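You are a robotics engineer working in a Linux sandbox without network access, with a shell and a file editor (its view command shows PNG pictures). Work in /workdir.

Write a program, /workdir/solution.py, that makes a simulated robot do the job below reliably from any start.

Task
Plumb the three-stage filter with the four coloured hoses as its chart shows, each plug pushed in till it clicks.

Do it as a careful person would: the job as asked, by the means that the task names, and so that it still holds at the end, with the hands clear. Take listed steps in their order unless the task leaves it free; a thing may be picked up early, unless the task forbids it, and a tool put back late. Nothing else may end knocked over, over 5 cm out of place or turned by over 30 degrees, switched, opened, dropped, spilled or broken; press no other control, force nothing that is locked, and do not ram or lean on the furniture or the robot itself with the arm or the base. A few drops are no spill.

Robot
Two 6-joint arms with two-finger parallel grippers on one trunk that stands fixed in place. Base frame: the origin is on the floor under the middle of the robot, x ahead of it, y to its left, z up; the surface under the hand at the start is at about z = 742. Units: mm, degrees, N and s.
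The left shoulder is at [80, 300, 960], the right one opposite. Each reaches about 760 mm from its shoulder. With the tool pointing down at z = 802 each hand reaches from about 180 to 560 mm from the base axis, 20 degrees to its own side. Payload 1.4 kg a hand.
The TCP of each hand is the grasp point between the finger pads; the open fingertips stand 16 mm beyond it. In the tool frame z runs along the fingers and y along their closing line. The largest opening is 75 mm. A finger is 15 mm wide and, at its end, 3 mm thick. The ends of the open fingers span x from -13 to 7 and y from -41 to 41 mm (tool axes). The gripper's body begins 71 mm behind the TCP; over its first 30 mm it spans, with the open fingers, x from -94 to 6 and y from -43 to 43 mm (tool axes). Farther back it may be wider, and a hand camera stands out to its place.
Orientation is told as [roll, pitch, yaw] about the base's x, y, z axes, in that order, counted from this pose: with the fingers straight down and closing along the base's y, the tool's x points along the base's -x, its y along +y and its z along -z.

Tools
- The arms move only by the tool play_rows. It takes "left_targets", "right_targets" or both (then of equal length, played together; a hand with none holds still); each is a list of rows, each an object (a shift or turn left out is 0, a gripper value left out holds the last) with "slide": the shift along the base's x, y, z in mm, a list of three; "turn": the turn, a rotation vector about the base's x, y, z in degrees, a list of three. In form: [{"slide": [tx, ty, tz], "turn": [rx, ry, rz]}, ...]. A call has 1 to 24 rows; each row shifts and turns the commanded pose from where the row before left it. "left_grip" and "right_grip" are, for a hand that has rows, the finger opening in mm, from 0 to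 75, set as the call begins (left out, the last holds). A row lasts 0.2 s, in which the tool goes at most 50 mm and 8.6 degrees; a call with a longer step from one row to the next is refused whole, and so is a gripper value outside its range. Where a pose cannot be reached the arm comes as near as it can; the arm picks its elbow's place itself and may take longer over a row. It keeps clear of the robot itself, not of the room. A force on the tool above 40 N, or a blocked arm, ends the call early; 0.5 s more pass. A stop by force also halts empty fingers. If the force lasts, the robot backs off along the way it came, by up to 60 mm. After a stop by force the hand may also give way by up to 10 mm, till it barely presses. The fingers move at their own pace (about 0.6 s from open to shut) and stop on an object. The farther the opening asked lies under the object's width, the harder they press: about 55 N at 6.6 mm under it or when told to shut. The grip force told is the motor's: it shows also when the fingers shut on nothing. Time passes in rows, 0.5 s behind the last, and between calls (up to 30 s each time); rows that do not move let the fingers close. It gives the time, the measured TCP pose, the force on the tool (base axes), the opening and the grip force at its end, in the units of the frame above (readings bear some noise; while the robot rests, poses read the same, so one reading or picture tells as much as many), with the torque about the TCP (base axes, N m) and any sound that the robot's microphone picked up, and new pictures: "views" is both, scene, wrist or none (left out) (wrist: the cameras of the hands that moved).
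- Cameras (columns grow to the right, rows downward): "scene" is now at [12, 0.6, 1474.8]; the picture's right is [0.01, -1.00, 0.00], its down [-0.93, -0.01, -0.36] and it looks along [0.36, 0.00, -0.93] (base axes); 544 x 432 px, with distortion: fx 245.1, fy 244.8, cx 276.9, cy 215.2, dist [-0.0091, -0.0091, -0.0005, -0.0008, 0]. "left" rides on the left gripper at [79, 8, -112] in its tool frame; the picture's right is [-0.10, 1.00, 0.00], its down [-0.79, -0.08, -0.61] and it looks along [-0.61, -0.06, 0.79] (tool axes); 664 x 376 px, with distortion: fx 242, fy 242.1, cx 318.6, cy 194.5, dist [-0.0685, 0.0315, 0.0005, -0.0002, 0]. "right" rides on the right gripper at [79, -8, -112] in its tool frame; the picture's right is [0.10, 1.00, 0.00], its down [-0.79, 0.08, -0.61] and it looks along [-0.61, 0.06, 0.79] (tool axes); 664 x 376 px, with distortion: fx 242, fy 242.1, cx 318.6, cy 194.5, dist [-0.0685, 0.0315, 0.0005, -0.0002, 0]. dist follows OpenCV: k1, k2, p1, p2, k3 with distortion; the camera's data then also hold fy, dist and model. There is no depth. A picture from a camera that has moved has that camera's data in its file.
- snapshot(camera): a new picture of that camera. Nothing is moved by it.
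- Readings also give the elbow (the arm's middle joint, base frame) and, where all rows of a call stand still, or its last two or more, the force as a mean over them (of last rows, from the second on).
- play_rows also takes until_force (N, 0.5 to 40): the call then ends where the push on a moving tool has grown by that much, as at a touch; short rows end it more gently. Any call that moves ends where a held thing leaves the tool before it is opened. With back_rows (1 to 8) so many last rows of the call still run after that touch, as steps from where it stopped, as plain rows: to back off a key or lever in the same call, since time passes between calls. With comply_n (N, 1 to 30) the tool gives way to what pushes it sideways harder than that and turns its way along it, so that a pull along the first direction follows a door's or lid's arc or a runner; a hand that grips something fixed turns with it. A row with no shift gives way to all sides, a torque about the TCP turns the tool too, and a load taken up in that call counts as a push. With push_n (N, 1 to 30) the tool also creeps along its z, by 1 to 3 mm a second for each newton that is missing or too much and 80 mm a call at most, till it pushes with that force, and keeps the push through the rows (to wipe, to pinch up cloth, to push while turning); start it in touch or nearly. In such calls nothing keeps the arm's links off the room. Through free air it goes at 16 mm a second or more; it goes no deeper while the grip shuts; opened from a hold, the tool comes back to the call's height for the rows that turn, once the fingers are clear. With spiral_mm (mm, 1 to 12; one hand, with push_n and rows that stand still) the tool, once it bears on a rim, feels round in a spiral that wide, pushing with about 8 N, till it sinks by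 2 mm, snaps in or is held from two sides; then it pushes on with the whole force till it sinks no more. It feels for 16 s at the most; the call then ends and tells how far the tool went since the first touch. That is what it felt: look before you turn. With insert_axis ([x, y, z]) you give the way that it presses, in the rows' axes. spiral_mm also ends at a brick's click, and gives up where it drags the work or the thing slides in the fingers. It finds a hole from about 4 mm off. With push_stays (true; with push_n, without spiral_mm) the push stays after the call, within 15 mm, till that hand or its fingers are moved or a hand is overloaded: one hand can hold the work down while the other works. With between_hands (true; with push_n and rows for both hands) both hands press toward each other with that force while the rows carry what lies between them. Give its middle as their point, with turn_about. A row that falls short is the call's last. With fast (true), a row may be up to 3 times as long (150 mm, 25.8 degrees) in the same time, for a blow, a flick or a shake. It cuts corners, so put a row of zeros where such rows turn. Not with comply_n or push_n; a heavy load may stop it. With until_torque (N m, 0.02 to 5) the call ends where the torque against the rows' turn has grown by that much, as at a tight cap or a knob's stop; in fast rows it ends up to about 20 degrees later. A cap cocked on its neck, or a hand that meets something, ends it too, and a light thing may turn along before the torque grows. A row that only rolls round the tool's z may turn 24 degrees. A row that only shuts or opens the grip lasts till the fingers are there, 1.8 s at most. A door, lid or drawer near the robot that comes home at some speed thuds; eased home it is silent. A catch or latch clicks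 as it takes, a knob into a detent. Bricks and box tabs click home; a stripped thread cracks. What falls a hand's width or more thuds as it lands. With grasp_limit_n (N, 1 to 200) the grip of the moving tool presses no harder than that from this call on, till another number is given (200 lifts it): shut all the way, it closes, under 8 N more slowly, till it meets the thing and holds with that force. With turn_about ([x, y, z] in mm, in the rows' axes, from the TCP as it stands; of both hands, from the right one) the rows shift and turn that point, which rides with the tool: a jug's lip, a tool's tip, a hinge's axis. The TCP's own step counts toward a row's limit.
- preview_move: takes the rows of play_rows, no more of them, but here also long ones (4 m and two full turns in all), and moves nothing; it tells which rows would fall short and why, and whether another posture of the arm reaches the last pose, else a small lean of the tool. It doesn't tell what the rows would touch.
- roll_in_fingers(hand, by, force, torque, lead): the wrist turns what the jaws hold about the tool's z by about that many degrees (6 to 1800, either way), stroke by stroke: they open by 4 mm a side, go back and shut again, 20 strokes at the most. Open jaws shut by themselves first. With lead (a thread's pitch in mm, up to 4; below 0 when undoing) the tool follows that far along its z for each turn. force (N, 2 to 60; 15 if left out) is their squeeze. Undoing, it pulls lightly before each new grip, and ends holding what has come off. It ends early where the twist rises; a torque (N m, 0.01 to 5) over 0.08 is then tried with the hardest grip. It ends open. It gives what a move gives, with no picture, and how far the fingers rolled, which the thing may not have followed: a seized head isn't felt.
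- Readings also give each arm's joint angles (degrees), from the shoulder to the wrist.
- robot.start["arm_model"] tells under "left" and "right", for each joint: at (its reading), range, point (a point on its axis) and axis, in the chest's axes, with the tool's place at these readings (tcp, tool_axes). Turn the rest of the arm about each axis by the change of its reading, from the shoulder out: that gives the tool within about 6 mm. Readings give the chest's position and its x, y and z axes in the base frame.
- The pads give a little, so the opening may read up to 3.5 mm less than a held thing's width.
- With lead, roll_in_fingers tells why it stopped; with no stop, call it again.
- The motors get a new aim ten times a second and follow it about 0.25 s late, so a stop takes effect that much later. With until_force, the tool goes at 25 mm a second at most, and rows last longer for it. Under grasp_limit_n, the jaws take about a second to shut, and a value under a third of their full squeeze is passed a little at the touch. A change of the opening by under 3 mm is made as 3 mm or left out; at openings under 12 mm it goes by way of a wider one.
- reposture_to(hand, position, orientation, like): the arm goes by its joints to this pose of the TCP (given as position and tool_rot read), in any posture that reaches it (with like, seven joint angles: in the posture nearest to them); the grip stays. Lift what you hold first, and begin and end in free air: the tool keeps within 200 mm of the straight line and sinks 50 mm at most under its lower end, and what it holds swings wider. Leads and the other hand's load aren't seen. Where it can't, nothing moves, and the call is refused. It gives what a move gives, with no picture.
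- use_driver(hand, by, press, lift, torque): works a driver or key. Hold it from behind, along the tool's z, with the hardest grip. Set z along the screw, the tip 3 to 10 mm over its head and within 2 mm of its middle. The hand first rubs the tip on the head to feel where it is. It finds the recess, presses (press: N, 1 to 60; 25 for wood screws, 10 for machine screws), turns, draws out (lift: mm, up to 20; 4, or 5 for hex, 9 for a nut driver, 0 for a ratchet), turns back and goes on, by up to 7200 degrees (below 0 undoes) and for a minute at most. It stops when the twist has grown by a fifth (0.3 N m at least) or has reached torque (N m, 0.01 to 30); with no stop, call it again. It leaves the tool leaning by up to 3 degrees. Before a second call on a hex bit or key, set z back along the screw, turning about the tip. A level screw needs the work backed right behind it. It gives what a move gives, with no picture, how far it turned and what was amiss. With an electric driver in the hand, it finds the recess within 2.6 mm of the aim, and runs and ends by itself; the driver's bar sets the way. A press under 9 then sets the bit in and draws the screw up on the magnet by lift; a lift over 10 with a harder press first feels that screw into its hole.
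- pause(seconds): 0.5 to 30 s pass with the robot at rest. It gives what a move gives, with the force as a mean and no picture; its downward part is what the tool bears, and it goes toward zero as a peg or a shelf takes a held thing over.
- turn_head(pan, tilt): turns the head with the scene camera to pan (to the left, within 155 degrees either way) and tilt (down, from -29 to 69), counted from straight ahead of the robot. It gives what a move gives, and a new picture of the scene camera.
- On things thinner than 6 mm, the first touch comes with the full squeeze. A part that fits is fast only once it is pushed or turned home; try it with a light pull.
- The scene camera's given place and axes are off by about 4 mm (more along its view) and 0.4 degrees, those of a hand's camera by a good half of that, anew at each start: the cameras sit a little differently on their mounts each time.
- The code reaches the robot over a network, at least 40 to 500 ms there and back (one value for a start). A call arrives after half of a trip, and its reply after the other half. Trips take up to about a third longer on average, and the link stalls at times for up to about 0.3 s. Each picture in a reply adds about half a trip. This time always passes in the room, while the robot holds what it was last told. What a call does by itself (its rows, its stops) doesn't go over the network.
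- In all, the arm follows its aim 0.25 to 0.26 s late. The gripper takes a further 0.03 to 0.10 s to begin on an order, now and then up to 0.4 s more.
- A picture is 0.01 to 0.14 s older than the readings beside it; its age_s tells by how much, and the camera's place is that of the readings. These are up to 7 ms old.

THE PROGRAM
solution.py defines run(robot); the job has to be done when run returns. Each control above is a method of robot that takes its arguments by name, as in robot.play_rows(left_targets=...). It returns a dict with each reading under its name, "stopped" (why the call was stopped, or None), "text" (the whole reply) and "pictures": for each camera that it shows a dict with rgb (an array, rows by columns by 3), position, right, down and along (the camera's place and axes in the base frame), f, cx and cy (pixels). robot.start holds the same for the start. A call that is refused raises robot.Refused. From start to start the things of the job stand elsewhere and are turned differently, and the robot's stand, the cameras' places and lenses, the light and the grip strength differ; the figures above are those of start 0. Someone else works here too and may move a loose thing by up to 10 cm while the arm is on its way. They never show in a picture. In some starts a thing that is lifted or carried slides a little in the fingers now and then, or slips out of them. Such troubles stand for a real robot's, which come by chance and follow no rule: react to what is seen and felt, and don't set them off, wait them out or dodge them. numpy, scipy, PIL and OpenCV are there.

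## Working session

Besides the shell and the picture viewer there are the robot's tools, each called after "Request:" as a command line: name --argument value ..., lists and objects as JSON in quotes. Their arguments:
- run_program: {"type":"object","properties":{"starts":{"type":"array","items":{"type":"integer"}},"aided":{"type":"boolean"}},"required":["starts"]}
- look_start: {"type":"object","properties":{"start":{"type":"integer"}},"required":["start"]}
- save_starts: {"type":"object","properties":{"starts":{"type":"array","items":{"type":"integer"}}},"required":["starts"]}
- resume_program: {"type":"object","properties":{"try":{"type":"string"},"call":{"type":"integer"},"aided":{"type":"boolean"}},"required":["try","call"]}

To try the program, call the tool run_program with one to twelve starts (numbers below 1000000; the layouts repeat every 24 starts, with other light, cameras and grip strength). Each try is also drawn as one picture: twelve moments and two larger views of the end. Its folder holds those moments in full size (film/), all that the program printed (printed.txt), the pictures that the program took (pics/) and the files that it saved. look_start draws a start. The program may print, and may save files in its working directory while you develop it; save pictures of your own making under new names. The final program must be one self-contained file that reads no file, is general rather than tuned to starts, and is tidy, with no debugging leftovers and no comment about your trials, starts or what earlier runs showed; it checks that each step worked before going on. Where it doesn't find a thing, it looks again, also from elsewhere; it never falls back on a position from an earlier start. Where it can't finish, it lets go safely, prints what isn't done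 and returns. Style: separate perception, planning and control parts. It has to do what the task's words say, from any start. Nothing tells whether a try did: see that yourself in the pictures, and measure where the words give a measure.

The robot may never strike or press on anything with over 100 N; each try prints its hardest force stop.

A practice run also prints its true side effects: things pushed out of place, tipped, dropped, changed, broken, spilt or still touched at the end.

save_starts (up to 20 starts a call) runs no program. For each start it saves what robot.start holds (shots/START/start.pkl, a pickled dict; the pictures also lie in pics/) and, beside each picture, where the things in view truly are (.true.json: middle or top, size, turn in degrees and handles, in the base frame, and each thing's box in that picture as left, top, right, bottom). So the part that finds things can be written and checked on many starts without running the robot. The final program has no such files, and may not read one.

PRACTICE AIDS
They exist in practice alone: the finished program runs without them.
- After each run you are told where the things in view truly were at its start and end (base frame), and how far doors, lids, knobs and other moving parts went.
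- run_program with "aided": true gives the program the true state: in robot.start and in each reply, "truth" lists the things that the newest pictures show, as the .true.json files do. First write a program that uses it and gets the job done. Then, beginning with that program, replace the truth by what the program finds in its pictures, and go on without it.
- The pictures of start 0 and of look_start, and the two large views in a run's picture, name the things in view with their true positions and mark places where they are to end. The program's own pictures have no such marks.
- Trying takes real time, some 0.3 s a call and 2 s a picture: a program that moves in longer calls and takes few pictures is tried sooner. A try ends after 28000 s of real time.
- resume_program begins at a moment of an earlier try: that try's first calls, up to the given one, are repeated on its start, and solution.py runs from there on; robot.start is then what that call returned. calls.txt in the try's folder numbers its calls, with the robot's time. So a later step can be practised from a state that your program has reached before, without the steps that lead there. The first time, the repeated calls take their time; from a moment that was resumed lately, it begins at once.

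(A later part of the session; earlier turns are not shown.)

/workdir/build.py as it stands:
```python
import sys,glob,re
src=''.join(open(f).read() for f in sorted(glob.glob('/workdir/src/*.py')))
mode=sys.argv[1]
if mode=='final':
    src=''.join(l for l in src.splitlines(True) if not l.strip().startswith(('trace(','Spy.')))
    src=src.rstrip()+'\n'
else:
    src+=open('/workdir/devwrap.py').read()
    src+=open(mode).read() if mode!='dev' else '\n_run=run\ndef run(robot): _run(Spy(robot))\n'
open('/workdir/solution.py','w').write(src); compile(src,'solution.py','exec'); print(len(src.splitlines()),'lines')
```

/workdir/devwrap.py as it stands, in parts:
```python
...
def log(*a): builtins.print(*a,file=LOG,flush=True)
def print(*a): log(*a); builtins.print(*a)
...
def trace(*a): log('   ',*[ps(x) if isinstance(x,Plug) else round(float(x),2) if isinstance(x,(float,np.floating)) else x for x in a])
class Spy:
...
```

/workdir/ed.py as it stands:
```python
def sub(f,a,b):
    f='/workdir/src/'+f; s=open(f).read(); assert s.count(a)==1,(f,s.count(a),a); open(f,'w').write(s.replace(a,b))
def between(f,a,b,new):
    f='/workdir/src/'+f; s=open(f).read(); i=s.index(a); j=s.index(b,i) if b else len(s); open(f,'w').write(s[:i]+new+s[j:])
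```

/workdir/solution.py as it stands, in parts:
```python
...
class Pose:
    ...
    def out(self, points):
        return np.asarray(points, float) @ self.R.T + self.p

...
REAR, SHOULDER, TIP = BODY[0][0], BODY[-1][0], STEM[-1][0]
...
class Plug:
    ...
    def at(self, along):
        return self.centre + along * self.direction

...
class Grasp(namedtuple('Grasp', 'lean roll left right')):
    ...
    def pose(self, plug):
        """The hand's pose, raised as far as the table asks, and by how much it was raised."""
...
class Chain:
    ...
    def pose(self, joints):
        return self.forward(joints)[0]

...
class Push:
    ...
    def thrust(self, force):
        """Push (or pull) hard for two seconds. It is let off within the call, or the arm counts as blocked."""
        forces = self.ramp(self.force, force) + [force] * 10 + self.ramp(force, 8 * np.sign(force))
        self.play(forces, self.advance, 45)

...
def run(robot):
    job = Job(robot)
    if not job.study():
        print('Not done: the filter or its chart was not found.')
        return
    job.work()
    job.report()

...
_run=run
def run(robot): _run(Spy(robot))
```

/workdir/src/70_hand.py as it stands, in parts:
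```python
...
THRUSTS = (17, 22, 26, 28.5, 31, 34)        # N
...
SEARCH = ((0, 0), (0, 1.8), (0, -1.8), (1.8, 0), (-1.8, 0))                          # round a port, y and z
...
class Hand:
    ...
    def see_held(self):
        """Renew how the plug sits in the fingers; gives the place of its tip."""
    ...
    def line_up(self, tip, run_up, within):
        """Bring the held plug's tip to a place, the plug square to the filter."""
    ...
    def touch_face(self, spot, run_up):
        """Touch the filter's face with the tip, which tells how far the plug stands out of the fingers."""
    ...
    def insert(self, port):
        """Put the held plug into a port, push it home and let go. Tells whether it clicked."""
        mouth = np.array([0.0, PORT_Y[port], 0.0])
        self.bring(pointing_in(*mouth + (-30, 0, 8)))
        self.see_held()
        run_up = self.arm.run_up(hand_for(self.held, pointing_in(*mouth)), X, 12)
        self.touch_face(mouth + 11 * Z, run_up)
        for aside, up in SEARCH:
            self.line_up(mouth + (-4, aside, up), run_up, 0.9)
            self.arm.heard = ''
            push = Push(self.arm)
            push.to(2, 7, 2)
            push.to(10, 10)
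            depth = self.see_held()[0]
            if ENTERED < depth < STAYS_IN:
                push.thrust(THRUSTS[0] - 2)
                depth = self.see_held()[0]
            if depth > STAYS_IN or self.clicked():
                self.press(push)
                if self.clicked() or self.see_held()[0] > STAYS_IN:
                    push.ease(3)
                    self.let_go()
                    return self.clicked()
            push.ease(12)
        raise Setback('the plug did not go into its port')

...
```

```bash
cd /workdir && n=$(grep -n "Trying" runs/022_start85/log.txt | head -1 | cut -d: -f1); sed -n "$((n-20)),$((n+22))p" runs/022_start85/log.txt | cut -c1-220; echo ------; n=$(grep -n "Trying" runs/022_start61/log.txt | head -1 | cut -d: -f1); sed -n "$((n-150)),$((n+3))p" runs/022_start61/log.txt | grep -v "snapshot" | cut -c1-170 | head -90
```

```text
334 599.2 l 20 [445.6, 128.6, 897.2] [-2.4, -38.0, 2.0] F [-7.1, -1.0, 1.9] gap 14.5 59.9   
    press 26 17.39 
335 601.6 l 20 [447.6, 127.2, 895.6] [-2.5, -37.8, 2.0] F [0.2, -1.6, -2.5] gap 14.5 59.8 stopped in row 9 (left hand): the arm was blocked; the commanded pose is now the measured one snap 
    press 28.5 19.1 snap
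336 602.6 l 1 [447.5, 126.8, 896.0] [-2.8, -38.7, 2.0] F [3.7, -3.8, 0.6] gap 14.5 59.5   
337 603.8 l 1 [449.8, 127.2, 896.6] [-2.7, -39.3, 2.0] F [1.6, -2.1, 0.1] gap 32.3 0.0   
338 605.1 l 3 [445.6, 131.1, 934.7] [-2.3, -39.8, 2.0] F [-0.2, 0.8, -1.5] gap 32.3 0.1   
    INSERTED 1 True
339 607.1 l 6 [329.3, 225.8, 941.2] [-1.6, -24.1, 1.0] F [0.6, -0.7, -0.5] gap 74.9 0.1   
340 None snapshot left  
    look True 9 [ 4.9 10.5 -4.1] [1.  5.3 0.6]
    survey [393.3 271.7 753.4] yaw 75.5 rise 10.1 sc 0.62
    room (np.float64(35.0), np.float64(35.0))
    grasp 4.46 left [ -86.6  257.6 -116.1] yaw 75.1 rise 10.1 sc 0.62 Grasp(lean=35, roll=0, left=19.0, right=19.0)
341 611.4 l 11 [378.7, 245.7, 931.0] [-7.6, -44.7, 80.0] F [-1.8, 2.8, 0.6] gap 38.0 0.0   
342 613.1 l 4 [383.3, 241.8, 823.0] [-8.1, -45.3, 80.6] F [-4.4, 3.9, 0.7] gap 38.0 0.0   
343 614.7 l 4 [384.6, 240.1, 794.8] [-7.7, -45.0, 80.4] F [-0.6, 0.0, 0.8] gap 38.0 0.1   
344 None snapshot left  
    look False 0 [ 4.9 10.5 -4.1] [1.  5.3 0.6]
    hover [405.1 254.6 753.5] yaw -126.7 rise 20.1 sc 0.47 [401.4 289.4 750. ] yaw 71.7 rise 0.1 sc 0.10
Trying again: the plug is no longer where it was seen.
345 619.3 l 14 [406.1, 164.9, 952.0] [-1.2, -31.3, 0.5] F [-4.6, 1.7, -1.9] gap 74.9 0.1   
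346 None snapshot left  
    look True 12 [ 6.6 13.4 -3.2] [1.9 5.4 0.4]
    depths {0: [0.0], 1: [13.7]}
347 623.0 l 12 [252.2, 506.4, 988.1] [-5.5, -27.7, 41.7] F [-0.7, -2.0, -1.9] gap 74.9 0.1   
348 None snapshot scene  
    places {'red': [-57.0, 258.0]}
349 626.1 l 9 [323.1, 259.9, 936.8] [-2.0, -23.1, 1.3] F [0.7, 0.9, 0.5] gap 74.9 0.0   
350 None snapshot left  
    look True 11 [ 4.6  8.1 -3.7] [-0.   5.5  0.7]
    survey [420.2 268.7 753.2] yaw 43.6 rise -21.6 sc 1.03
    room (np.float64(35.0), np.float64(35.0))
    grasp 0.71 left [ -59.7  254.4 -116.3] yaw 43.2 rise -21.6 sc 1.03 Grasp(lean=35, roll=10, left=16.0, right=19.0)
351 629.4 l 7 [406.7, 250.1, 935.4] [-14.0, -16.7, 48.8] F [2.2, -1.1, 1.2] gap 35.0 0.0   
352 631.0 l 4 [408.5, 250.5, 832.7] [-14.2, -16.5, 50.4] F [0.5, -0.8, 2.4] gap 35.0 0.1   
353 632.6 l 4 [404.2, 249.3, 807.1] [-13.4, -16.6, 50.2] F [-0.3, -0.5, 1.2] gap 35.0 0.0   
354 None snapshot left  
    look False 3 [ 4.6  8.1 -3.7] [-0.   5.5  0.7]
    hover [417.5 268.4 752.9] yaw 43.4 rise -23.6 sc 0.67 [417.4 268.4 752.9] yaw 43.4 rise -23.8 sc 1.00
    off [ 1.1 -1.4 30.1] 0.0
355 635.6 l 8 [403.6, 251.5, 777.2] [-13.5, -14.6, 49.3] F [2.3, -1.4, -0.8] gap 35.0 0.1   
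    down [0.5 0.8 0.6] 0.58
------
165 264.9 r 3 [441.5, -68.4, 923.6] [4.9, -32.1, -4.9] F [-0.3, -0.2, -1.7] gap 32.5 0.1   
    INSERTED 5 True
166 266.8 r 6 [328.6, 29.4, 934.6] [4.6, -19.8, -4.7] F [0.8, 0.7, 1.2] gap 74.4 0.1   
    look True 11 [14.5 -7.4 -6.6] [-4.5 -0.6  3. ]
    survey [401.7  49.  753.8] yaw 47.7 rise -24.8 sc 1.10
    room (np.float64(35.0), np.float64(35.0))
    grasp 0.42 right [ -82.    35.8 -115.7] yaw 47.5 rise -24.8 sc 1.10 Grasp(lean=35, roll=10, left=16.0, right=19.0)
168 269.8 r 8 [375.2, 48.8, 933.1] [-6.0, -12.6, 49.4] F [-7.7, -7.2, -3.3] gap 35.3 0.0   
169 271.3 r 4 [379.6, 48.0, 833.7] [-6.1, -13.0, 50.2] F [-0.1, 1.0, 2.6] gap 35.3 0.2   
170 272.7 r 4 [379.6, 44.3, 804.5] [-5.3, -12.7, 49.7] F [-1.0, -1.7, 1.7] gap 35.3 0.1   
    look True 6 [16.4 -6.8 -3.1] [-4.  -0.2  3.2]
    hover [401.6  49.1 752.3] yaw 48.0 rise -19.5 sc 0.57 [401.6  49.1 752.3] yaw 48.0 rise -19.5 sc 0.71
    both [401.7  49.1 753.4] yaw 48.1 rise -27.7 sc 0.97
    off [ 2.6 -1.9 32.1] 0.0
172 275.6 r 9 [375.6, 46.5, 771.2] [-5.9, -9.7, 50.5] F [0.6, 0.1, 1.0] gap 35.3 0.1   
    down [-1.4  0.3 -0.6] -0.58
173 276.4 r 1 [375.7, 46.3, 771.7] [-5.9, -9.7, 50.5] F [-0.3, -0.1, 0.9] gap 35.3 0.1   
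174 277.5 r 1 [375.6, 45.4, 770.5] [-6.4, -9.6, 50.6] F [1.4, 0.6, 0.8] gap 14.6 60.2   
175 278.9 r 4 [374.5, 44.3, 810.6] [-6.3, -9.1, 50.6] F [2.5, 2.0, -1.0] gap 14.6 61.0   
    look True 6 [15.7 -6.2 -4.7] [-3.9 -0.3  3.5]
    held [-31.1  -0.5  28.1] [-81.1  -1.6  58.5] -0.1 [400.6  48.4 792.1] yaw 47.4 rise -29.0 sc 0.58 tip [-69.7  49.6 -88.3]
177 282.7 r 12 [355.4, 15.2, 890.3] [4.8, -35.9, -5.5] F [3.7, 5.1, -0.3] gap 14.6 59.8   
178 284.1 r 4 [394.3, -5.0, 888.3] [4.8, -35.3, -5.2] F [-4.5, -3.7, -0.9] gap 14.6 59.7   
    look True 15 [12.  -5.8 -4.6] [-4.9 -0.1  2.8]
    held [-32.8  -0.   26.7] [-83.9  -0.1  54.4] 0.15 [426.1 -10.5 879.7] yaw 0.4 rise 2.6 sc 0.62 tip [-35.4 -23.7  11.2]
180 286.7 r 8 [424.7, -1.4, 890.7] [6.1, -32.8, -6.0] F [-3.2, -2.6, -1.2] gap 14.6 59.1   
    look True 16 [12.1 -5.4 -4.2] [-4.7  0.2  2.9]
    held [-33.9  -0.2  28.2] [-83.8  -0.4  54.5] 0.5 [458.1  -6.2 880.2] yaw -0.0 rise -0.2 sc 0.69 tip [ -3.3 -19.7  10.6]
182 290.3 r 11 [433.0, -2.1, 892.9] [5.7, -32.8, -5.6] F [-4.6, -0.6, 0.8] gap 14.6 60.1   
    look True 15 [10.5 -3.2 -4. ] [-4.6  0.4  3.2]
    held [-34.8  -0.2  27.5] [-86.1  -0.5  50.9] -0.05 [465.2  -5.1 882.3] yaw 0.3 rise 2.0 sc 0.54 tip [  3.7 -18.5  13.6]
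    touch [  3.7 -18.5  13.6] [ 2.5 -0.2 -3. ]
184 292.3 r 3 [424.7, -3.2, 886.8] [5.6, -32.0, -5.7] F [1.1, 0.1, -0.1] gap 14.6 59.6   
185 293.9 r 5 [428.4, -3.4, 883.5] [5.8, -31.7, -5.4] F [-4.7, -3.4, 0.2] gap 14.6 59.6   
186 295.5 r 5 [429.0, -4.4, 880.6] [5.6, -31.1, -5.8] F [-0.9, -1.2, -0.5] gap 14.6 59.7   
187 297.2 r 5 [428.5, -5.3, 879.4] [5.5, -30.5, -5.2] F [0.1, 0.5, 0.5] gap 14.6 59.7   
    look True 16 [11.7 -4.3 -3.9] [-4.6  0.1  3. ]
    held [-28.8  -0.8  23. ] [-82.7  -2.2  56.2] 0.15 [454.3  -9.5 870.8] yaw -0.7 rise -3.6 sc 0.67 tip [ -7.2 -23.2  -0.2]
189 299.9 r 7 [431.5, -5.7, 876.6] [5.4, -33.8, -4.7] F [-5.7, -4.7, -1.1] gap 14.6 60.3   
190 301.6 r 5 [431.1, -4.4, 877.1] [5.4, -34.5, -4.4] F [-4.5, -4.0, -1.5] gap 14.6 60.2   
    look True 16 [12.  -4.3 -3.7] [-4.8  0.2  2.8]
    held [-28.7  -0.5  23.1] [-82.2  -1.4  56.9] 0.07 [457.4  -8.4 869.5] yaw 0.7 rise -0.3 sc 0.66 tip [ -4.  -21.7  -0.1]
192 304.7 r 10 [436.2, -5.4, 879.3] [4.9, -34.1, -4.0] F [0.4, 2.7, 0.9] gap 14.6 59.8   
193 306.6 r 6 [443.4, -7.0, 879.5] [5.0, -34.9, -4.7] F [-11.5, -1.0, 0.3] gap 14.6 60.2   
    look True 16 [ 8.3 -1.5 -3.8] [-4.6  0.7  3.4]
    held [-29.   -0.3  22.9] [-82.3  -0.9  56.8] -0.02 [466.1  -8.2 871.2] yaw 1.1 rise -0.3 sc 0.68 tip [  4.6 -21.3   1.6]
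195 310.4 r 14 [443.9, -6.6, 879.0] [4.7, -34.6, -4.3] F [-7.4, -1.6, 0.5] gap 14.6 59.8   
    look True 16 [ 9.3 -1.9 -3.4] [-4.6  0.6  3.2]
    held [-28.8  -0.3  23. ] [-81.7  -0.7  57.7] -0.0 [467.4  -8.2 871.3] yaw 1.1 rise -1.1 sc 0.63 tip [  6.  -21.3   1.3]
197 312.5 r 5 [439.4, -2.2, 878.2] [6.3, -35.3, -5.0] F [0.6, -2.4, -1.3] gap 14.6 59.7   
198 314.4 r 6 [439.0, -1.5, 878.6] [8.0, -37.0, -7.8] F [0.6, -1.8, -4.1] gap 14.6 60.4   
199 316.3 r 6 [434.6, -2.8, 880.0] [6.7, -35.8, -6.1] F [1.4, 0.2, -2.8] gap 14.6 60.3   
200 318.0 r 5 [421.2, -17.8, 877.3] [2.2, -33.3, -3.7] F [-1.7, -1.5, -0.6] gap 14.6 59.8   
201 320.0 r 7 [431.6, -6.7, 877.5] [5.1, -35.1, -5.3] F [-5.7, -6.2, -0.8] gap 14.6 59.4   
    look True 16 [11.9 -4.4 -3.7] [-4.8  0.4  2.8]
    held [-27.6  -0.5  24. ] [-80.2  -1.5  59.7] 0.06 [457.4 -11.1 869.3] yaw -0.5 rise -1.7 sc 0.53 tip [ -4.1 -24.8  -0.8]
203 322.7 r 6 [432.6, -4.9, 879.7] [6.3, -37.0, -5.5] F [-2.9, -1.5, 0.6] gap 14.6 59.8   
    look True 16 [11.7 -4.  -3.7] [-4.8  0.2  2.8]
    held [-27.9  -0.5  23.8] [-80.2  -1.4  59.7] -0.03 [458.4  -8.8 872.4] yaw 0.3 rise 0.4 sc 0.71 tip [ -3.  -22.2   3.1]
205 324.6 r 5 [432.0, -5.3, 878.6] [6.0, -36.7, -5.5] F [-1.9, -2.1, -0.6] gap 14.6 60.1   
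    look True 16 [11.7 -4.2 -3.9] [-4.8  0.1  2.7]
    held [-27.9  -0.6  23.8] [-80.5  -1.6  59.4] -0.16 [457.8  -9.6 871.2] yaw -0.1 rise 0.4 sc 0.80 tip [ -3.6 -23.1   1.9]
207 327.7 r 10 [436.0, -5.5, 879.7] [5.3, -36.2, -4.8] F [-4.2, 0.0, 1.1] gap 14.6 60.0   
208 329.5 r 6 [443.4, -6.9, 880.3] [5.4, -36.7, -5.4] F [-14.1, -3.4, 0.2] gap 14.6 59.4   
    look True 16 [ 8.4 -1.7 -4. ] [-4.7  0.7  3.3]
    held [-27.5  -0.3  24. ] [-79.4  -0.8  60.8] 0.37 [465.7  -8.  871.7] yaw 0.7 rise -1.2 sc 0.66 tip [  4.3 -21.3   1.8]
210 333.3 r 14 [444.0, -6.6, 880.8] [5.2, -36.5, -5.1] F [-7.2, 0.3, -1.5] gap 14.6 59.8   
    look True 16 [ 9.  -1.6 -4.1] [-4.8  0.7  3.2]
    held [-27.5  -0.1  24. ] [-80.1  -0.3  59.9] 0.04 [466.9  -7.9 871.6] yaw 1.0 rise -0.8 sc 0.65 tip [  5.5 -21.1   1.8]
212 335.3 r 5 [439.5, -2.3, 879.2] [6.9, -37.0, -5.8] F [-0.8, -2.2, -0.5] gap 14.6 60.4   
213 337.2 r 6 [438.5, -1.2, 878.5] [8.2, -38.6, -8.2] F [-0.6, -3.4, -3.1] gap 14.6 59.6   
214 339.0 r 6 [438.3, -1.9, 878.8] [7.7, -38.1, -7.3] F [2.8, 0.4, -1.4] gap 14.6 60.0   
215 340.8 r 6 [420.6, -16.1, 873.9] [3.2, -34.3, -4.4] F [-1.6, -1.5, -0.4] gap 14.6 59.7   
216 343.0 r 7 [431.6, -11.8, 874.7] [3.8, -37.2, -5.0] F [-5.3, -4.1, -0.8] gap 14.6 60.2   
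    look True 16 [11.7 -3.9 -3.7] [-4.9  0.3  2.8]
    held [-27.6  -0.4  24.1] [-79.9  -1.2  60.1] -0.57 [457.4 -16.4 867.6] yaw -0.6 rise 0.2 sc 0.63 tip [ -4.1 -30.1  -1.8]
218 345.2 r 6 [431.9, -4.7, 875.8] [6.3, -36.9, -5.7] F [-5.5, -3.9, 0.2] gap 14.6 60.5   
    look True 16 [11.5 -4.4 -3.9] [-4.7  0.1  2.8]
    held [-27.   -0.2  24.5] [-77.3  -0.6  63.5] 0.14 [457.2  -8.8 868.4] yaw 0.5 rise -2.4 sc 0.56 tip [ -4.3 -22.1  -2. ]
220 348.6 r 10 [432.9, -5.7, 875.7] [5.2, -35.5, -4.6] F [-2.4, 1.6, 2.8] gap 14.6 59.7   
221 350.4 r 6 [435.7, -7.7, 876.1] [4.7, -35.7, -4.5] F [-15.9, -2.5, 1.2] gap 14.6 59.7   
    look True 16 [ 7.8 -1.5 -3.9] [-4.6  0.7  3.5]
    held [-27.4  -0.4  24.2] [-79.3  -1.3  60.9] -0.02 [457.3  -8.9 867.1] yaw 0.9 rise -2.4 sc 0.63 tip [ -4.1 -22.1  -3.3]
223 352.8 r 7 [427.9, -3.7, 874.6] [6.9, -36.3, -6.0] F [3.2, 1.2, -0.3] gap 14.6 60.2   
224 354.7 r 6 [431.9, -6.2, 880.0] [5.7, -38.7, -5.8] F [-3.2, -0.8, 0.6] gap 14.6 60.0   
225 356.1 r 4 [434.5, -4.3, 878.4] [5.7, -37.9, -5.9] F [-4.9, -3.1, -0.7] gap 14.6 59.9   
226 357.7 r 5 [434.6, -4.3, 878.4] [6.2, -37.9, -6.3] F [-4.1, -2.0, -0.2] gap 14.6 60.0   
227 359.4 r 5 [435.0, -4.8, 878.5] [5.8, -37.8, -5.7] F [-2.6, 2.3, 1.8] gap 14.6 60.2   
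    look True 16 [11.2 -3.5 -3.9] [-4.9  0.2  2.7]
    held [-27.7  -0.4  24. ] [-78.9  -1.2  61.5] -0.18 [460.3  -8.5 871.7] yaw -0.1 rise -0.1 sc 0.57 tip [ -1.1 -22.    2.1]
```

```bash
cd /workdir && cat pic.py mos.py | head -40; python pic.py 022_start85 340 344 350; python - <<'E'
import re,glob,os,numpy as np
sc=[]
for d in sorted(glob.glob('runs/01[789]_*')+glob.glob('runs/02[12]_*')):
    f=d+'/log.txt'
    if not os.path.exists(f): f=d+'/printed.txt'
    L=[l.strip() for l in open(f)]
    for i,s in enumerate(L):
        if s.startswith('grasp'):
            v=float(re.search(r'sc ([\d.]+)',s)[1]); sc.append(v)
            if v<0.72:
                nxt=[x for x in L[i:i+14] if x.startswith(('both','Trying','hover'))]
                prev=[x for x in L[:i] if x.startswith('survey')][-1]
                print(d[5:],prev[:120],'\n      ',[x[:110] for x in nxt[:2]])
print(len(sc),np.percentile(sc,[0,1,5,10,25,50]))
E
```

```text
import sys,re,glob,os
d=sys.argv[1]
snaps=[int(l.split()[0]) for l in open(d+'/log.txt') if re.match(r'\d+ \S+ (snapshot|turn_head)',l)]
fs=sorted((f for f in glob.glob(d+'/pics/*.png') if '/000_' not in f),key=lambda f:int(os.path.basename(f).split('_')[0]))
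print(*[(lambda b:str(int(b.split('_')[0]))+b.split('_')[1][0])(os.path.basename(fs[snaps.index(int(n))])) for n in sys.argv[2:]])
import sys,cv2,numpy as np,glob
d=sys.argv[1]; out=[]
for n in sys.argv[2:]:
    f=glob.glob(f'{d}/pics/{int(n.rstrip("lrs")):03d}_{n[-1] if n[-1] in "lrs" else "[lr]"}*.png')[0]
    a=cv2.imread(f)
    a=a[::-1,::-1].copy() if 'scene' not in f else cv2.resize(a[70:258,106:438],(664,376),interpolation=cv2.INTER_CUBIC)
    cv2.putText(a,n,(5,370),0,.7,(0,255,255),2); out.append(a)
if len(out)%2: out.append(out[0]*0)
cv2.imwrite('/workdir/v/a.png',np.vstack([np.hstack(out[i:i+2]) for i in range(0,len(out),2)]))
019_start25 survey [410.9 137.9 755.2] yaw 36.8 rise -29.0 sc 0.66 
       ['hover [409.1 136.9 754.2] yaw 40.8 rise -27.2 sc 0.77 [408.8 136.8 754.6] yaw 40.3 rise -28.3 sc 0.98', 'both [407.6 136.1 757.1] yaw 38.5 rise -31.3 sc 0.91']
022_start85 survey [393.3 271.7 753.4] yaw 75.5 rise 10.1 sc 0.62 
       ['hover [405.1 254.6 753.5] yaw -126.7 rise 20.1 sc 0.47 [401.4 289.4 750. ] yaw 71.7 rise 0.1 sc 0.10', 'Trying again: the plug is no longer where it was seen.']
427 [0.62 0.8  0.98 1.06 1.08 1.1 ]Traceback (most recent call last):
  File "/workdir/pic.py", line 3, in <module>
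    snaps=[int(l.split()[0]) for l in open(d+'/log.txt') if re.match(r'\d+ \S+ (snapshot|turn_head)',l)]
                                      ~~~~^^^^^^^^^^^^^^
FileNotFoundError: [Errno 2] No such file or directory: '022_start85/log.txt'
```

```bash
cd /workdir && python mos.py runs/022_start85 $(python pic.py runs/022_start85 340 344 346 350)
```

```text
(no output)
```

View /workdir/v/a.png

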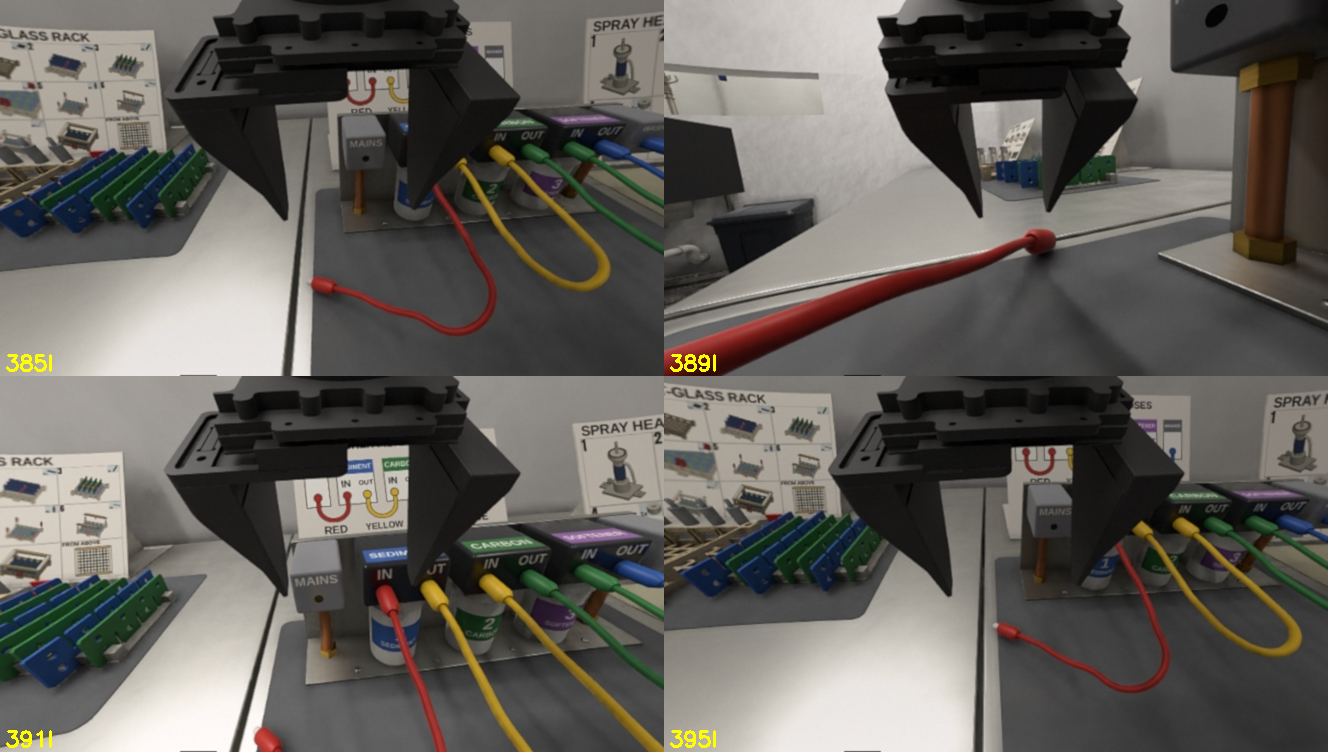

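```bash
cd /workdir && python - <<'E'
from ed import *
sub('70_hand.py','''        self.touch_face(mouth + 11 * Z, run_up)
        for aside, up in SEARCH:
''','''        for aside, up in SEARCH:
            self.touch_face(mouth + 11 * Z, run_up)
''')
E
sed -n "$(( $(grep -n Trying runs/022_start61/log.txt | head -1 | cut -d: -f1)-62 )),+75p" runs/022_start61/log.txt | grep -v "snapshot\|look" | cut -c1-170; cat src/35_scene.py src/52_hoses.py; sed -n 60,130p src/20_model.py
```

```text
216 343.0 r 7 [431.6, -11.8, 874.7] [3.8, -37.2, -5.0] F [-5.3, -4.1, -0.8] gap 14.6 60.2   
    held [-27.6  -0.4  24.1] [-79.9  -1.2  60.1] -0.57 [457.4 -16.4 867.6] yaw -0.6 rise 0.2 sc 0.63 tip [ -4.1 -30.1  -1.8]
218 345.2 r 6 [431.9, -4.7, 875.8] [6.3, -36.9, -5.7] F [-5.5, -3.9, 0.2] gap 14.6 60.5   
    held [-27.   -0.2  24.5] [-77.3  -0.6  63.5] 0.14 [457.2  -8.8 868.4] yaw 0.5 rise -2.4 sc 0.56 tip [ -4.3 -22.1  -2. ]
220 348.6 r 10 [432.9, -5.7, 875.7] [5.2, -35.5, -4.6] F [-2.4, 1.6, 2.8] gap 14.6 59.7   
221 350.4 r 6 [435.7, -7.7, 876.1] [4.7, -35.7, -4.5] F [-15.9, -2.5, 1.2] gap 14.6 59.7   
    held [-27.4  -0.4  24.2] [-79.3  -1.3  60.9] -0.02 [457.3  -8.9 867.1] yaw 0.9 rise -2.4 sc 0.63 tip [ -4.1 -22.1  -3.3]
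223 352.8 r 7 [427.9, -3.7, 874.6] [6.9, -36.3, -6.0] F [3.2, 1.2, -0.3] gap 14.6 60.2   
224 354.7 r 6 [431.9, -6.2, 880.0] [5.7, -38.7, -5.8] F [-3.2, -0.8, 0.6] gap 14.6 60.0   
225 356.1 r 4 [434.5, -4.3, 878.4] [5.7, -37.9, -5.9] F [-4.9, -3.1, -0.7] gap 14.6 59.9   
226 357.7 r 5 [434.6, -4.3, 878.4] [6.2, -37.9, -6.3] F [-4.1, -2.0, -0.2] gap 14.6 60.0   
227 359.4 r 5 [435.0, -4.8, 878.5] [5.8, -37.8, -5.7] F [-2.6, 2.3, 1.8] gap 14.6 60.2   
    held [-27.7  -0.4  24. ] [-78.9  -1.2  61.5] -0.18 [460.3  -8.5 871.7] yaw -0.1 rise -0.1 sc 0.57 tip [ -1.1 -22.    2.1]
229 361.9 r 6 [434.7, -4.1, 877.8] [6.6, -39.0, -6.4] F [-4.1, -1.0, 1.0] gap 14.6 60.4   
230 363.7 r 6 [431.8, -4.8, 873.6] [5.9, -37.2, -5.4] F [-2.6, -2.1, -1.4] gap 14.6 60.5   
231 365.4 r 5 [431.5, -4.8, 875.6] [5.4, -37.5, -5.5] F [-4.3, -4.6, -1.0] gap 14.6 60.0   
232 367.0 r 5 [432.9, -3.1, 877.8] [6.4, -38.5, -5.6] F [-2.7, -2.6, -0.2] gap 14.6 60.1   
    held [-27.8  -0.5  23.9] [-79.5  -1.5  60.7] -0.11 [458.7  -7.6 870.8] yaw 0.2 rise 1.1 sc 0.57 tip [ -2.7 -21.1   1.7]
234 369.4 r 5 [431.4, -0.1, 875.9] [6.2, -37.2, -5.3] F [-5.9, -5.3, -0.9] gap 14.6 59.9   
235 371.0 r 5 [433.0, -3.0, 878.3] [6.2, -37.4, -5.7] F [-3.2, -2.4, -0.7] gap 14.6 59.7   
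236 372.7 r 5 [431.6, -1.5, 875.9] [6.1, -37.6, -5.1] F [-5.4, -5.1, -0.5] gap 14.6 60.0   
237 374.3 r 5 [431.9, -2.6, 877.6] [6.2, -37.4, -5.5] F [-1.5, -0.1, -0.1] gap 14.6 59.6   
    held [-27.9  -0.4  23.8] [-80.   -1.3  59.9] 0.44 [457.6  -6.4 870.3] yaw 0.3 rise 0.7 sc 0.67 tip [ -3.8 -19.7   1.1]
239 377.3 r 10 [436.4, -5.3, 879.1] [5.4, -36.7, -4.8] F [-4.7, -0.6, 1.5] gap 14.6 60.4   
240 379.1 r 6 [443.4, -7.0, 879.3] [5.3, -37.3, -5.4] F [-14.7, -4.2, 0.1] gap 14.6 60.2   
    held [-27.8  -0.2  23.9] [-79.6  -0.5  60.6] -0.03 [465.8  -8.2 871.3] yaw 0.9 rise -0.5 sc 0.75 tip [  4.4 -21.4   1.6]
242 383.0 r 14 [443.8, -6.6, 879.1] [5.4, -37.2, -5.4] F [-12.9, -4.9, -1.1] gap 14.6 60.3   
    held [-27.8   0.   23.8] [-80.8   0.1  59. ] 0.18 [466.8  -7.9 870.9] yaw 1.2 rise 0.6 sc 0.62 tip [  5.4 -21.    1.7]
244 385.0 r 5 [439.3, -1.9, 878.4] [7.1, -37.9, -6.0] F [3.1, 2.8, 1.3] gap 14.6 60.6   
245 386.9 r 6 [438.7, -1.0, 878.3] [8.5, -38.0, -8.5] F [1.9, -1.0, -3.9] gap 14.6 60.0   
246 388.7 r 6 [438.3, -2.9, 878.9] [7.9, -37.1, -7.2] F [2.1, 0.2, -3.3] gap 14.6 60.2   
247 390.5 r 6 [420.4, -21.8, 875.9] [1.6, -33.8, -4.1] F [0.6, 2.5, -0.9] gap 14.6 60.0   
248 392.5 r 7 [431.9, -10.5, 876.1] [5.0, -36.2, -6.0] F [-2.6, -2.5, -0.5] gap 14.6 60.4   
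    held [-28.   -0.1  23.7] [-80.9  -0.2  58.8] -0.65 [457.6 -15.1 868.6] yaw -0.3 rise 0.2 sc 0.51 tip [ -3.9 -28.7  -0.9]
250 394.9 r 5 [431.7, -6.7, 877.7] [6.2, -36.2, -6.1] F [-5.8, -4.3, -1.0] gap 14.6 60.3   
    held [-27.3  -0.3  24.3] [-77.8  -0.7  62.8] -0.12 [457.4 -11.3 870.4] yaw -0.1 rise -2.6 sc 0.51 tip [ -4.1 -24.8  -0.1]
252 398.6 r 10 [433.2, -7.6, 876.5] [5.2, -34.8, -5.1] F [-2.4, 3.0, 0.6] gap 14.6 60.2   
253 400.4 r 6 [435.4, -9.1, 877.1] [5.0, -35.1, -5.3] F [-11.2, 0.4, 2.5] gap 14.6 60.0   
    held [-27.8  -0.3  23.9] [-80.1  -0.8  59.9] 0.27 [457.5 -10.8 868. ] yaw 0.4 rise -2.3 sc 0.59 tip [ -3.9 -24.1  -2.4]
255 403.2 r 7 [427.9, -6.7, 875.5] [6.4, -36.0, -6.4] F [3.3, 4.0, -0.3] gap 14.6 60.2   
Trying again: the plug did not go into its port.
256 404.9 r 5 [366.7, -6.6, 873.9] [5.6, -37.2, -5.6] F [3.4, 3.5, 0.4] gap 14.6 60.2   
257 407.1 r 8 [366.8, 52.8, 815.9] [6.2, -37.6, -6.7] F [1.6, 1.9, 0.5] gap 14.6 60.5   
259 409.0 r 4 [360.6, 59.1, 765.3] [5.9, -36.4, -5.7] F [-1.4, -3.2, 5.7] gap 14.6 60.2   
260 410.1 r 1 [361.4, 61.0, 766.0] [6.3, -36.7, -5.8] F [0.5, -0.8, 2.4] gap 31.6 0.4   
261 411.4 r 3 [352.9, 58.6, 795.2] [5.7, -36.1, -5.2] F [0.2, -1.1, -1.6] gap 31.6 0.0   
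262 413.4 r 7 [396.2, -25.4, 946.3] [6.5, -24.1, -5.0] F [2.5, 2.3, -0.7] gap 75.0 0.0   
    depths {4: [0.0], 5: [14.2]}
264 417.8 r 16 [246.3, -514.9, 986.8] [3.2, -22.1, -44.3] F [2.6, -2.1, 2.9] gap 75.0 0.0   
# ---------------------------------------------------------------- perception: the filter and its chart from above


def patches(view, colour):
    """Middle and area of each solid patch of a colour, with lettering on it filled in."""
    solid = cv2.morphologyEx((view.share(colour) > 0.35).astype(np.uint8), cv2.MORPH_CLOSE, np.ones((3, 3), np.uint8))
    count, labels, stats, _ = cv2.connectedComponentsWithStats(solid)
    found = []
    for k in range(1, count):
        if 40 < stats[k, cv2.CC_STAT_AREA] < 700:
            middle, sides, _ = cv2.minAreaRect(np.argwhere(labels == k)[:, ::-1].astype(np.float32))
            found.append((np.array(middle), max(sides)))
    return found


def label_rows(view):
    """Rows of the three stages' colours, evenly spaced: the filter's lids and the chart's headings."""
    rows = []
    for trio in itertools.product(*[patches(view, colour) for _, colour, _ in STAGES]):
        middles = np.array([middle for middle, _ in trio])
        pitch = np.linalg.norm(middles[2] - middles[0]) / 2
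        bend = np.linalg.norm(middles[0] + middles[2] - 2 * middles[1])
        if bend < 0.25 * pitch and all(0.45 * pitch < length < 1.05 * pitch for _, length in trio):
            rows.append(middles)
    return sorted(rows, key=lambda middles: -middles[1, 1])


def find_filter(view, table_height):
    """The filter's frame in the base frame, from the labels on its lids."""
    for middles in label_rows(view):
        left, middle, right = view.at_height(middles, table_height + PORT_HEIGHT + HEAD_TOP)
        frame = Pose((left + middle + right) / 3, turn(Z * (angles_of(left - right)[0] - 90)))
        if abs(np.linalg.norm(left - right) / (2 * STAGES[0][2]) - 1) < 0.08 and frame.p[0] < FILTER_REACH:
            return Pose(frame.out((-LID_LABEL_X, 0, -HEAD_TOP)), frame.R)
    return None


def read_chart(view):
    """For each hose colour its two ports, from the coloured dots under the chart's headings."""
    shares = np.dstack([cv2.GaussianBlur(view.share(colour), (0, 0), 0.8) for colour in HOSE_COLOURS])
    across = -np.array(PORT_Y, float)[:, None] / STAGES[0][2]
    best, chart = 0.5, None
    for left, middle, right in label_rows(view):
        along, bend = (right - left) / 2, (left + right) / 2 - middle
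        down = along[::-1] * (-1, 1)
        for drop, shear, scale in itertools.product(np.arange(0.5, 1.0, 0.04), np.arange(-0.3, 0.31, 0.04),
                                                    (0.92, 0.96, 1.0, 1.04)):
            dots = middle + (scale * across + shear) * along + 0.5 * across ** 2 * bend + drop * down
            seen = shares[tuple(np.clip(np.round(dots).astype(int), 0, (view.width - 1, view.height - 1)).T[::-1])]
            colours, surest = seen.argmax(axis=1), seen.max(axis=1)
            sureness = (surest.mean() + surest.min()) / 2
            if sureness > best and (np.bincount(colours, minlength=len(HOSE_COLOURS)) == 2).all():
                best = sureness
                chart = {c: tuple(np.flatnonzero(colours == k).tolist()) for k, c in enumerate(HOSE_COLOURS)}
    return chart


def table_map(view, image, x_range, y_range, step=3.0):
    """An image's values over a patch of the table, with the patch's points."""
    x, y = np.meshgrid(np.arange(*x_range, step), np.arange(*y_range, step), indexing='ij')
    points = np.dstack([x, y, np.full(x.shape, TABLE_Z + HOSE_R)])
    return sample(image, view.project(points)), points


def plug_places(view, colour):
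    """Where (x, y) the plugs of a colour lie on the table: the two thickest spots of that colour."""
    patch = (-330, -5), (-HOSE_FIELD, HOSE_FIELD)
    strength, points = table_map(view, view.strength(colour), *patch)
    blobs = cv2.GaussianBlur(strength, (0, 0), 1.7) - cv2.GaussianBlur(strength, (0, 0), 6)
    peaks = (blobs >= cv2.dilate(blobs, np.ones((9, 9), np.uint8))) & (blobs > 6)
    peaks &= table_map(view, view.share(colour), *patch)[0] > 0.35
    found = sorted(zip(blobs[peaks], points[peaks][:, :2].tolist()), reverse=True)[:2]
    return [np.array(place) for height, place in found if height > 0.65 * found[0][0]]


def clutter(view, y):
    """How much there is to be seen on the table round this place beside the filter."""
    grey, _ = table_map(view, cv2.GaussianBlur(view.white, (0, 0), 0.8), (-230, -30), (y - 70, y + 110)
                        if y > 0 else (y - 110, y + 70))
    return float(np.mean(np.abs(grey[2:] - grey[:-2]) > 0.15 * np.median(grey)))



# ---------------------------------------------------------------- perception: hoses that lie across each other

Crossing = namedtuple('Crossing', 'upper lower place')


def grown(mask, pixels):
    disc = cv2.getStructuringElement(cv2.MORPH_ELLIPSE, (2 * pixels + 1,) * 2)
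    return cv2.dilate(mask.astype(np.uint8), disc) > 0


def pieces(mask, touching):
    """The pixels of each sizeable piece of a mask that reaches into a region."""
    _, labels = cv2.connectedComponents(mask.astype(np.uint8))
    found = [np.argwhere(labels == k) for k in np.unique(labels[touching & mask])]
    return [piece for piece in found if len(piece) >= 14]


def in_line(one, other):
    """Whether two pieces of hose go on from each other, rather than lie side by side."""
    both = np.vstack([one, other])
    along = np.linalg.eigh(np.cov(both.T))[1][:, 1]
    first, second = sorted((one @ along, other @ along), key=np.mean)
    return first.max() - second.min() < 6


def cuts_in(mask, spot, plug_radius):
    """How often a hose is seen to be cut in two at a spot. Its two plugs side by side are no cut."""
    thick = cv2.distanceTransform(mask.astype(np.uint8), cv2.DIST_L2, 5) > 0.8 * plug_radius
    return sum(in_line(one, other) and not (thick[tuple(one.T)].any() and thick[tuple(other.T)].any())
               for one, other in itertools.combinations(pieces(mask & grown(spot, 9), spot), 2))


def find_crossings(view, colours):
    """Where two hoses cross, the lower one is seen in two pieces and the upper one whole."""
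    zone = table_zone(view)
    masks = {colour: (view.share(colour) > 0.5) & zone for colour in colours}
    found = []
    for pair in itertools.combinations(colours, 2):
        meeting = grown(masks[pair[0]], 3) & grown(masks[pair[1]], 3)
        count, labels, _, middles = cv2.connectedComponentsWithStats(grown(meeting, 4).astype(np.uint8))
        for k in range(1, count):
            spot, place = labels == k, view.at_height(middles[k], TABLE_Z + 2 * HOSE_R)[0]
            plug_radius = BODY_R * view.focal[0] / view.pose.into(place)[2]
            (few, upper), (more, lower) = sorted((cuts_in(masks[c], spot, plug_radius), c) for c in pair)
            if few < more and pieces(masks[upper] & spot, spot) and not (grown(spot, 5) & view.hidden).any():
                found.append(Crossing(upper, lower, place))
    return found
def ring(inner, outer):
    side = np.arange(-outer, outer + MARK_STEP / 2, MARK_STEP)
    radius = np.hypot(*np.meshgrid(side - side.mean(), side - side.mean()))
    return ((radius >= inner) & (radius <= outer)).astype(float)


class Mark:
    """A printed mark on the filter: sample points in its frame and their brightness."""

    def __init__(self, name, ink, margin, y, z, on_canister=False, coarse=True):
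        ink = np.pad(ink, round(margin / MARK_STEP))
        across, up = np.meshgrid(*[MARK_STEP * ((n - 1) / 2 - np.arange(n)) for n in ink.shape[::-1]])
        across, up = across.ravel(), up.ravel()
        depth = np.zeros_like(across)
        if on_canister:
            depth = CANISTER_X - CANISTER_R * np.cos(across / CANISTER_R)
            across = CANISTER_R * np.sin(across / CANISTER_R)
        self.name, self.coarse, self.on_canister = name, coarse, on_canister
        self.centre = np.array([depth.min(), y, z])
        self.points = np.c_[depth, y + across, z + up]
        self.ink = ink.ravel()


def filter_marks():
    marks = [Mark('mains', lettering('MAINS', 39, 8.6, 0.2), 2, PORT_Y[0], 20.2),
             Mark('washer', lettering('WASHER', 39, 6.4, 0.2), 2, PORT_Y[7] + 0.7, 20.1)]
    for port, y in enumerate(PORT_Y):
        if port in (0, 7):
            marks.append(Mark(port, -ring(0, 4.2), 5, y, 0))
        else:
            marks.append(Mark(port, ring(4.4, 5.6), 3, y, 0, coarse=False))
            word, width, shift = ('IN', 14, 0) if port % 2 else ('OUT', 29, 0.2)
            marks.append(Mark(f'{word}{port}', lettering(word, width, 10.2, 0.2), 3.5, y + shift, 19.9))
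    for number, (word, _, y) in enumerate(STAGES, 1):
        height = 7.5 if len(word) < 7 else 6
        marks.append(Mark(f'digit{number}', lettering(str(number), 12.5, 17, 0.2), 2.4, y + 0.2, -64.9, True))
        marks.append(Mark(word, lettering(word, 46, height, 0.2), 3, y + 0.2, -82.7, True))
    return marks


def rings(profile):
    around = np.linspace(0, 2 * np.pi, 28, endpoint=False)
    return np.array([(s, r * np.cos(a), r * np.sin(a)) for s, r in profile for a in around])


BODY_POINTS, STEM_POINTS = rings(BODY), rings(STEM)
NECK_POINTS = rings(((REAR - 14, HOSE_R), (REAR, HOSE_R)))
HOSE_START_POINTS = rings(((REAR - 25, HOSE_R + 2.5), (REAR, HOSE_R + 1)))


class Plug:
    """A plug's middle and the direction of its stem."""

    def __init__(self, centre, direction, score=0.0):
        self.centre, self.direction, self.score = np.asarray(centre, float), unit_vector(direction), score

    def at(self, along):
        return self.centre + along * self.direction

    def frame(self):
        side = unit_vector(np.cross(Z if abs(self.direction[2]) < 0.98 else X, self.direction))
        return Pose(self.centre, np.c_[self.direction, side, np.cross(self.direction, side)])

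    def carried(self, pose):
        """The same plug in the frame that this pose leads out to."""
        return Plug(pose.out(self.centre), pose.R @ self.direction, self.score)

    def lowest(self):
        rise = self.direction[2]
        return self.centre[2] + min(s * rise - r * np.sqrt(1 - rise ** 2) for s, r in BODY + STEM)
```

```bash
cd /workdir && python - <<'E'
from ed import *
sub('70_hand.py','''            self.touch_face(mouth + 11 * Z, run_up)
            self.line_up(mouth + (-4, aside, up), run_up, 0.9)
''','''            self.touch_face(mouth + 11 * Z, run_up)
            touched = self.held
            self.line_up(mouth + (-4, aside, up), run_up, 0.9)
''')
sub('70_hand.py','''                push.thrust(THRUSTS[0] - 2)
                depth = self.see_held()[0]
''','''                push.thrust(THRUSTS[0] - 2)
                depth = max(self.see_held()[0], self.arm.pose.out(touched.at(TIP))[0])
''')
E
sed -n '/def insert/,/def clicked/p' src/70_hand.py; cp -r src keep/src_06; python build.py final; grep -n "trace\|Spy" solution.py; python -m pyflakes solution.py 2>&1 | head; awk 'length>120' solution.py; grep -n -B3 "^# ------" solution.py | cut -c1-100
```

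```text
    def insert(self, port):
        """Put the held plug into a port, push it home and let go. Tells whether it clicked."""
        mouth = np.array([0.0, PORT_Y[port], 0.0])
        self.bring(pointing_in(*mouth + (-30, 0, 8)))
        self.see_held()
        run_up = self.arm.run_up(hand_for(self.held, pointing_in(*mouth)), X, 12)
        for aside, up in SEARCH:
            self.touch_face(mouth + 11 * Z, run_up)
            touched = self.held
            self.line_up(mouth + (-4, aside, up), run_up, 0.9)
            self.arm.heard = ''
            push = Push(self.arm)
            push.to(2, 7, 2)
            push.to(10, 10)
            depth = self.see_held()[0]
            if ENTERED < depth < STAYS_IN:
                push.thrust(THRUSTS[0] - 2)
                depth = max(self.see_held()[0], self.arm.pose.out(touched.at(TIP))[0])
            if depth > STAYS_IN or self.clicked():
                self.press(push)
                if self.clicked() or self.see_held()[0] > STAYS_IN:
                    push.ease(3)
                    self.let_go()
                    return self.clicked()
            push.ease(12)
        raise Setback('the plug did not go into its port')

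    def clicked(self):
1824 lines
python3.13: No module named pyflakes
10-from scipy.spatial import cKDTree
11-from scipy.spatial.transform import Rotation
12-
13:# ---------------------------------------------------------------- geometry
--
69-    def moved(self, shift=(0, 0, 0), rotvec=(0, 0, 0)):
70-        return Pose(self.p + shift, turn(rotvec) @ self.R)
71-
72:# ---------------------------------------------------------------- what the things look like
--
199-        rise = self.direction[2]
200-        return self.centre[2] + min(s * rise - r * np.sqrt(1 - rise ** 2) for s, r in BODY + STE
201-
202:# ---------------------------------------------------------------- perception: pictures
--
300-            place[axis] += np.clip(0.5 * (line[0] - line[2]) / (line[0] - 2 * line[1] + line[2])
301-    return place
302-
303:# ---------------------------------------------------------------- perception: the filter and it
--
381-                        if y > 0 else (y - 110, y + 70))
382-    return float(np.mean(np.abs(grey[2:] - grey[:-2]) > 0.15 * np.median(grey)))
383-
384:# ---------------------------------------------------------------- perception: the hand camera's
--
525-        view.pose, view.located = pose, True
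526-        return True
527-
528:# ---------------------------------------------------------------- perception: plugs
--
790-    return plug.at(TIP)[0] if plug.score > 0.5 else None
791-
792-
793:# ---------------------------------------------------------------- perception: hoses that lie ac
--
838-                found.append(Crossing(upper, lower, place))
839-    return found
840-
841:# ---------------------------------------------------------------- planning: the order of the wo
--
927-    return way
928-
929-
930:# ---------------------------------------------------------------- planning: how a plug is held
--
1013-    """A hose's plugs in the order in which they lie as seen along their heading."""
1014-    left = np.cross(Z, sum(plug.direction for plug in plugs))
1015-    return sorted(plugs, key=lambda plug: -plug.centre @ left)
1016:# ---------------------------------------------------------------- control: one arm
--
1223-        self.to(0, self.advance - back, CAREFUL)
1224-
1225-
1226:# ---------------------------------------------------------------- control: what a hand does
--
1499-            self.let_go()
1500-
1501-
1502:# ---------------------------------------------------------------- the job
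```

```bash
cd /workdir && cat > build.py <<'E'
import sys,glob,re
src='\n\n\n'.join(open(f).read().strip('\n') for f in sorted(glob.glob('/workdir/src/*.py')))+'\n'
mode=sys.argv[1]
if mode=='final':
    src=''.join(l for l in src.splitlines(True) if not l.strip().startswith(('trace(','Spy.')))
else:
    src+=open('/workdir/devwrap.py').read()
    src+=open(mode).read() if mode!='dev' else '\n_run=run\ndef run(robot): _run(Spy(robot))\n'
open('/workdir/solution.py','w').write(src); compile(src,'solution.py','exec'); print(len(src.splitlines()),'lines')
E
python build.py final && cat > lint.py <<'E'
import ast,re,builtins
s=open('/workdir/solution.py').read(); t=ast.parse(s)
for f in ast.walk(t):
    if isinstance(f,ast.FunctionDef):
        st={n.id for n in ast.walk(f) if isinstance(n,ast.Name) and isinstance(n.ctx,ast.Store)}|{a.arg for a in f.args.args}
        ld={n.id for n in ast.walk(f) if isinstance(n,ast.Name) and isinstance(n.ctx,ast.Load)}
        u=st-ld-{'_','self'}
        if u: print('unused local',f.name,u)
names=[n.name for n in ast.walk(t) if isinstance(n,(ast.FunctionDef,ast.ClassDef))]+[n.id for a in t.body if isinstance(a,ast.Assign) for n in ast.walk(a) if isinstance(n,ast.Name) and isinstance(n.ctx,ast.Store)]
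for n in names:
    if not n.startswith('__') and len(re.findall(r'\b'+n+r'\b',s))<2: print('unused',n)
at_st={n.attr for n in ast.walk(t) if isinstance(n,ast.Attribute) and isinstance(n.ctx,ast.Store)}
at_ld={n.attr for n in ast.walk(t) if isinstance(n,ast.Attribute) and isinstance(n.ctx,ast.Load)}
print('attributes never read',at_st-at_ld)
defined=set(names)|{n.id for n in ast.walk(t) if isinstance(n,ast.Name) and isinstance(n.ctx,ast.Store)}|{n.arg for n in ast.walk(t) if isinstance(n,ast.arg)}|set(dir(builtins))|{(a.asname or a.name) for n in ast.walk(t) if isinstance(n,(ast.Import,ast.ImportFrom)) for a in n.names}|{n.name for n in ast.walk(t) if isinstance(n,ast.ExceptHandler)}
print('undefined',{n.id for n in ast.walk(t) if isinstance(n,ast.Name)}-defined)
print('long',[i for i,l in enumerate(s.splitlines(),1) if len(l)>120], 'triple blank',s.count('\n\n\n\n'), re.findall(r'trace|Spy|truth|open\(',s))
E
python lint.py
```

```text
1833 lines
unused local agreeing {'pixel'}
attributes never read set()
undefined set()
long [] triple blank 0 []
```

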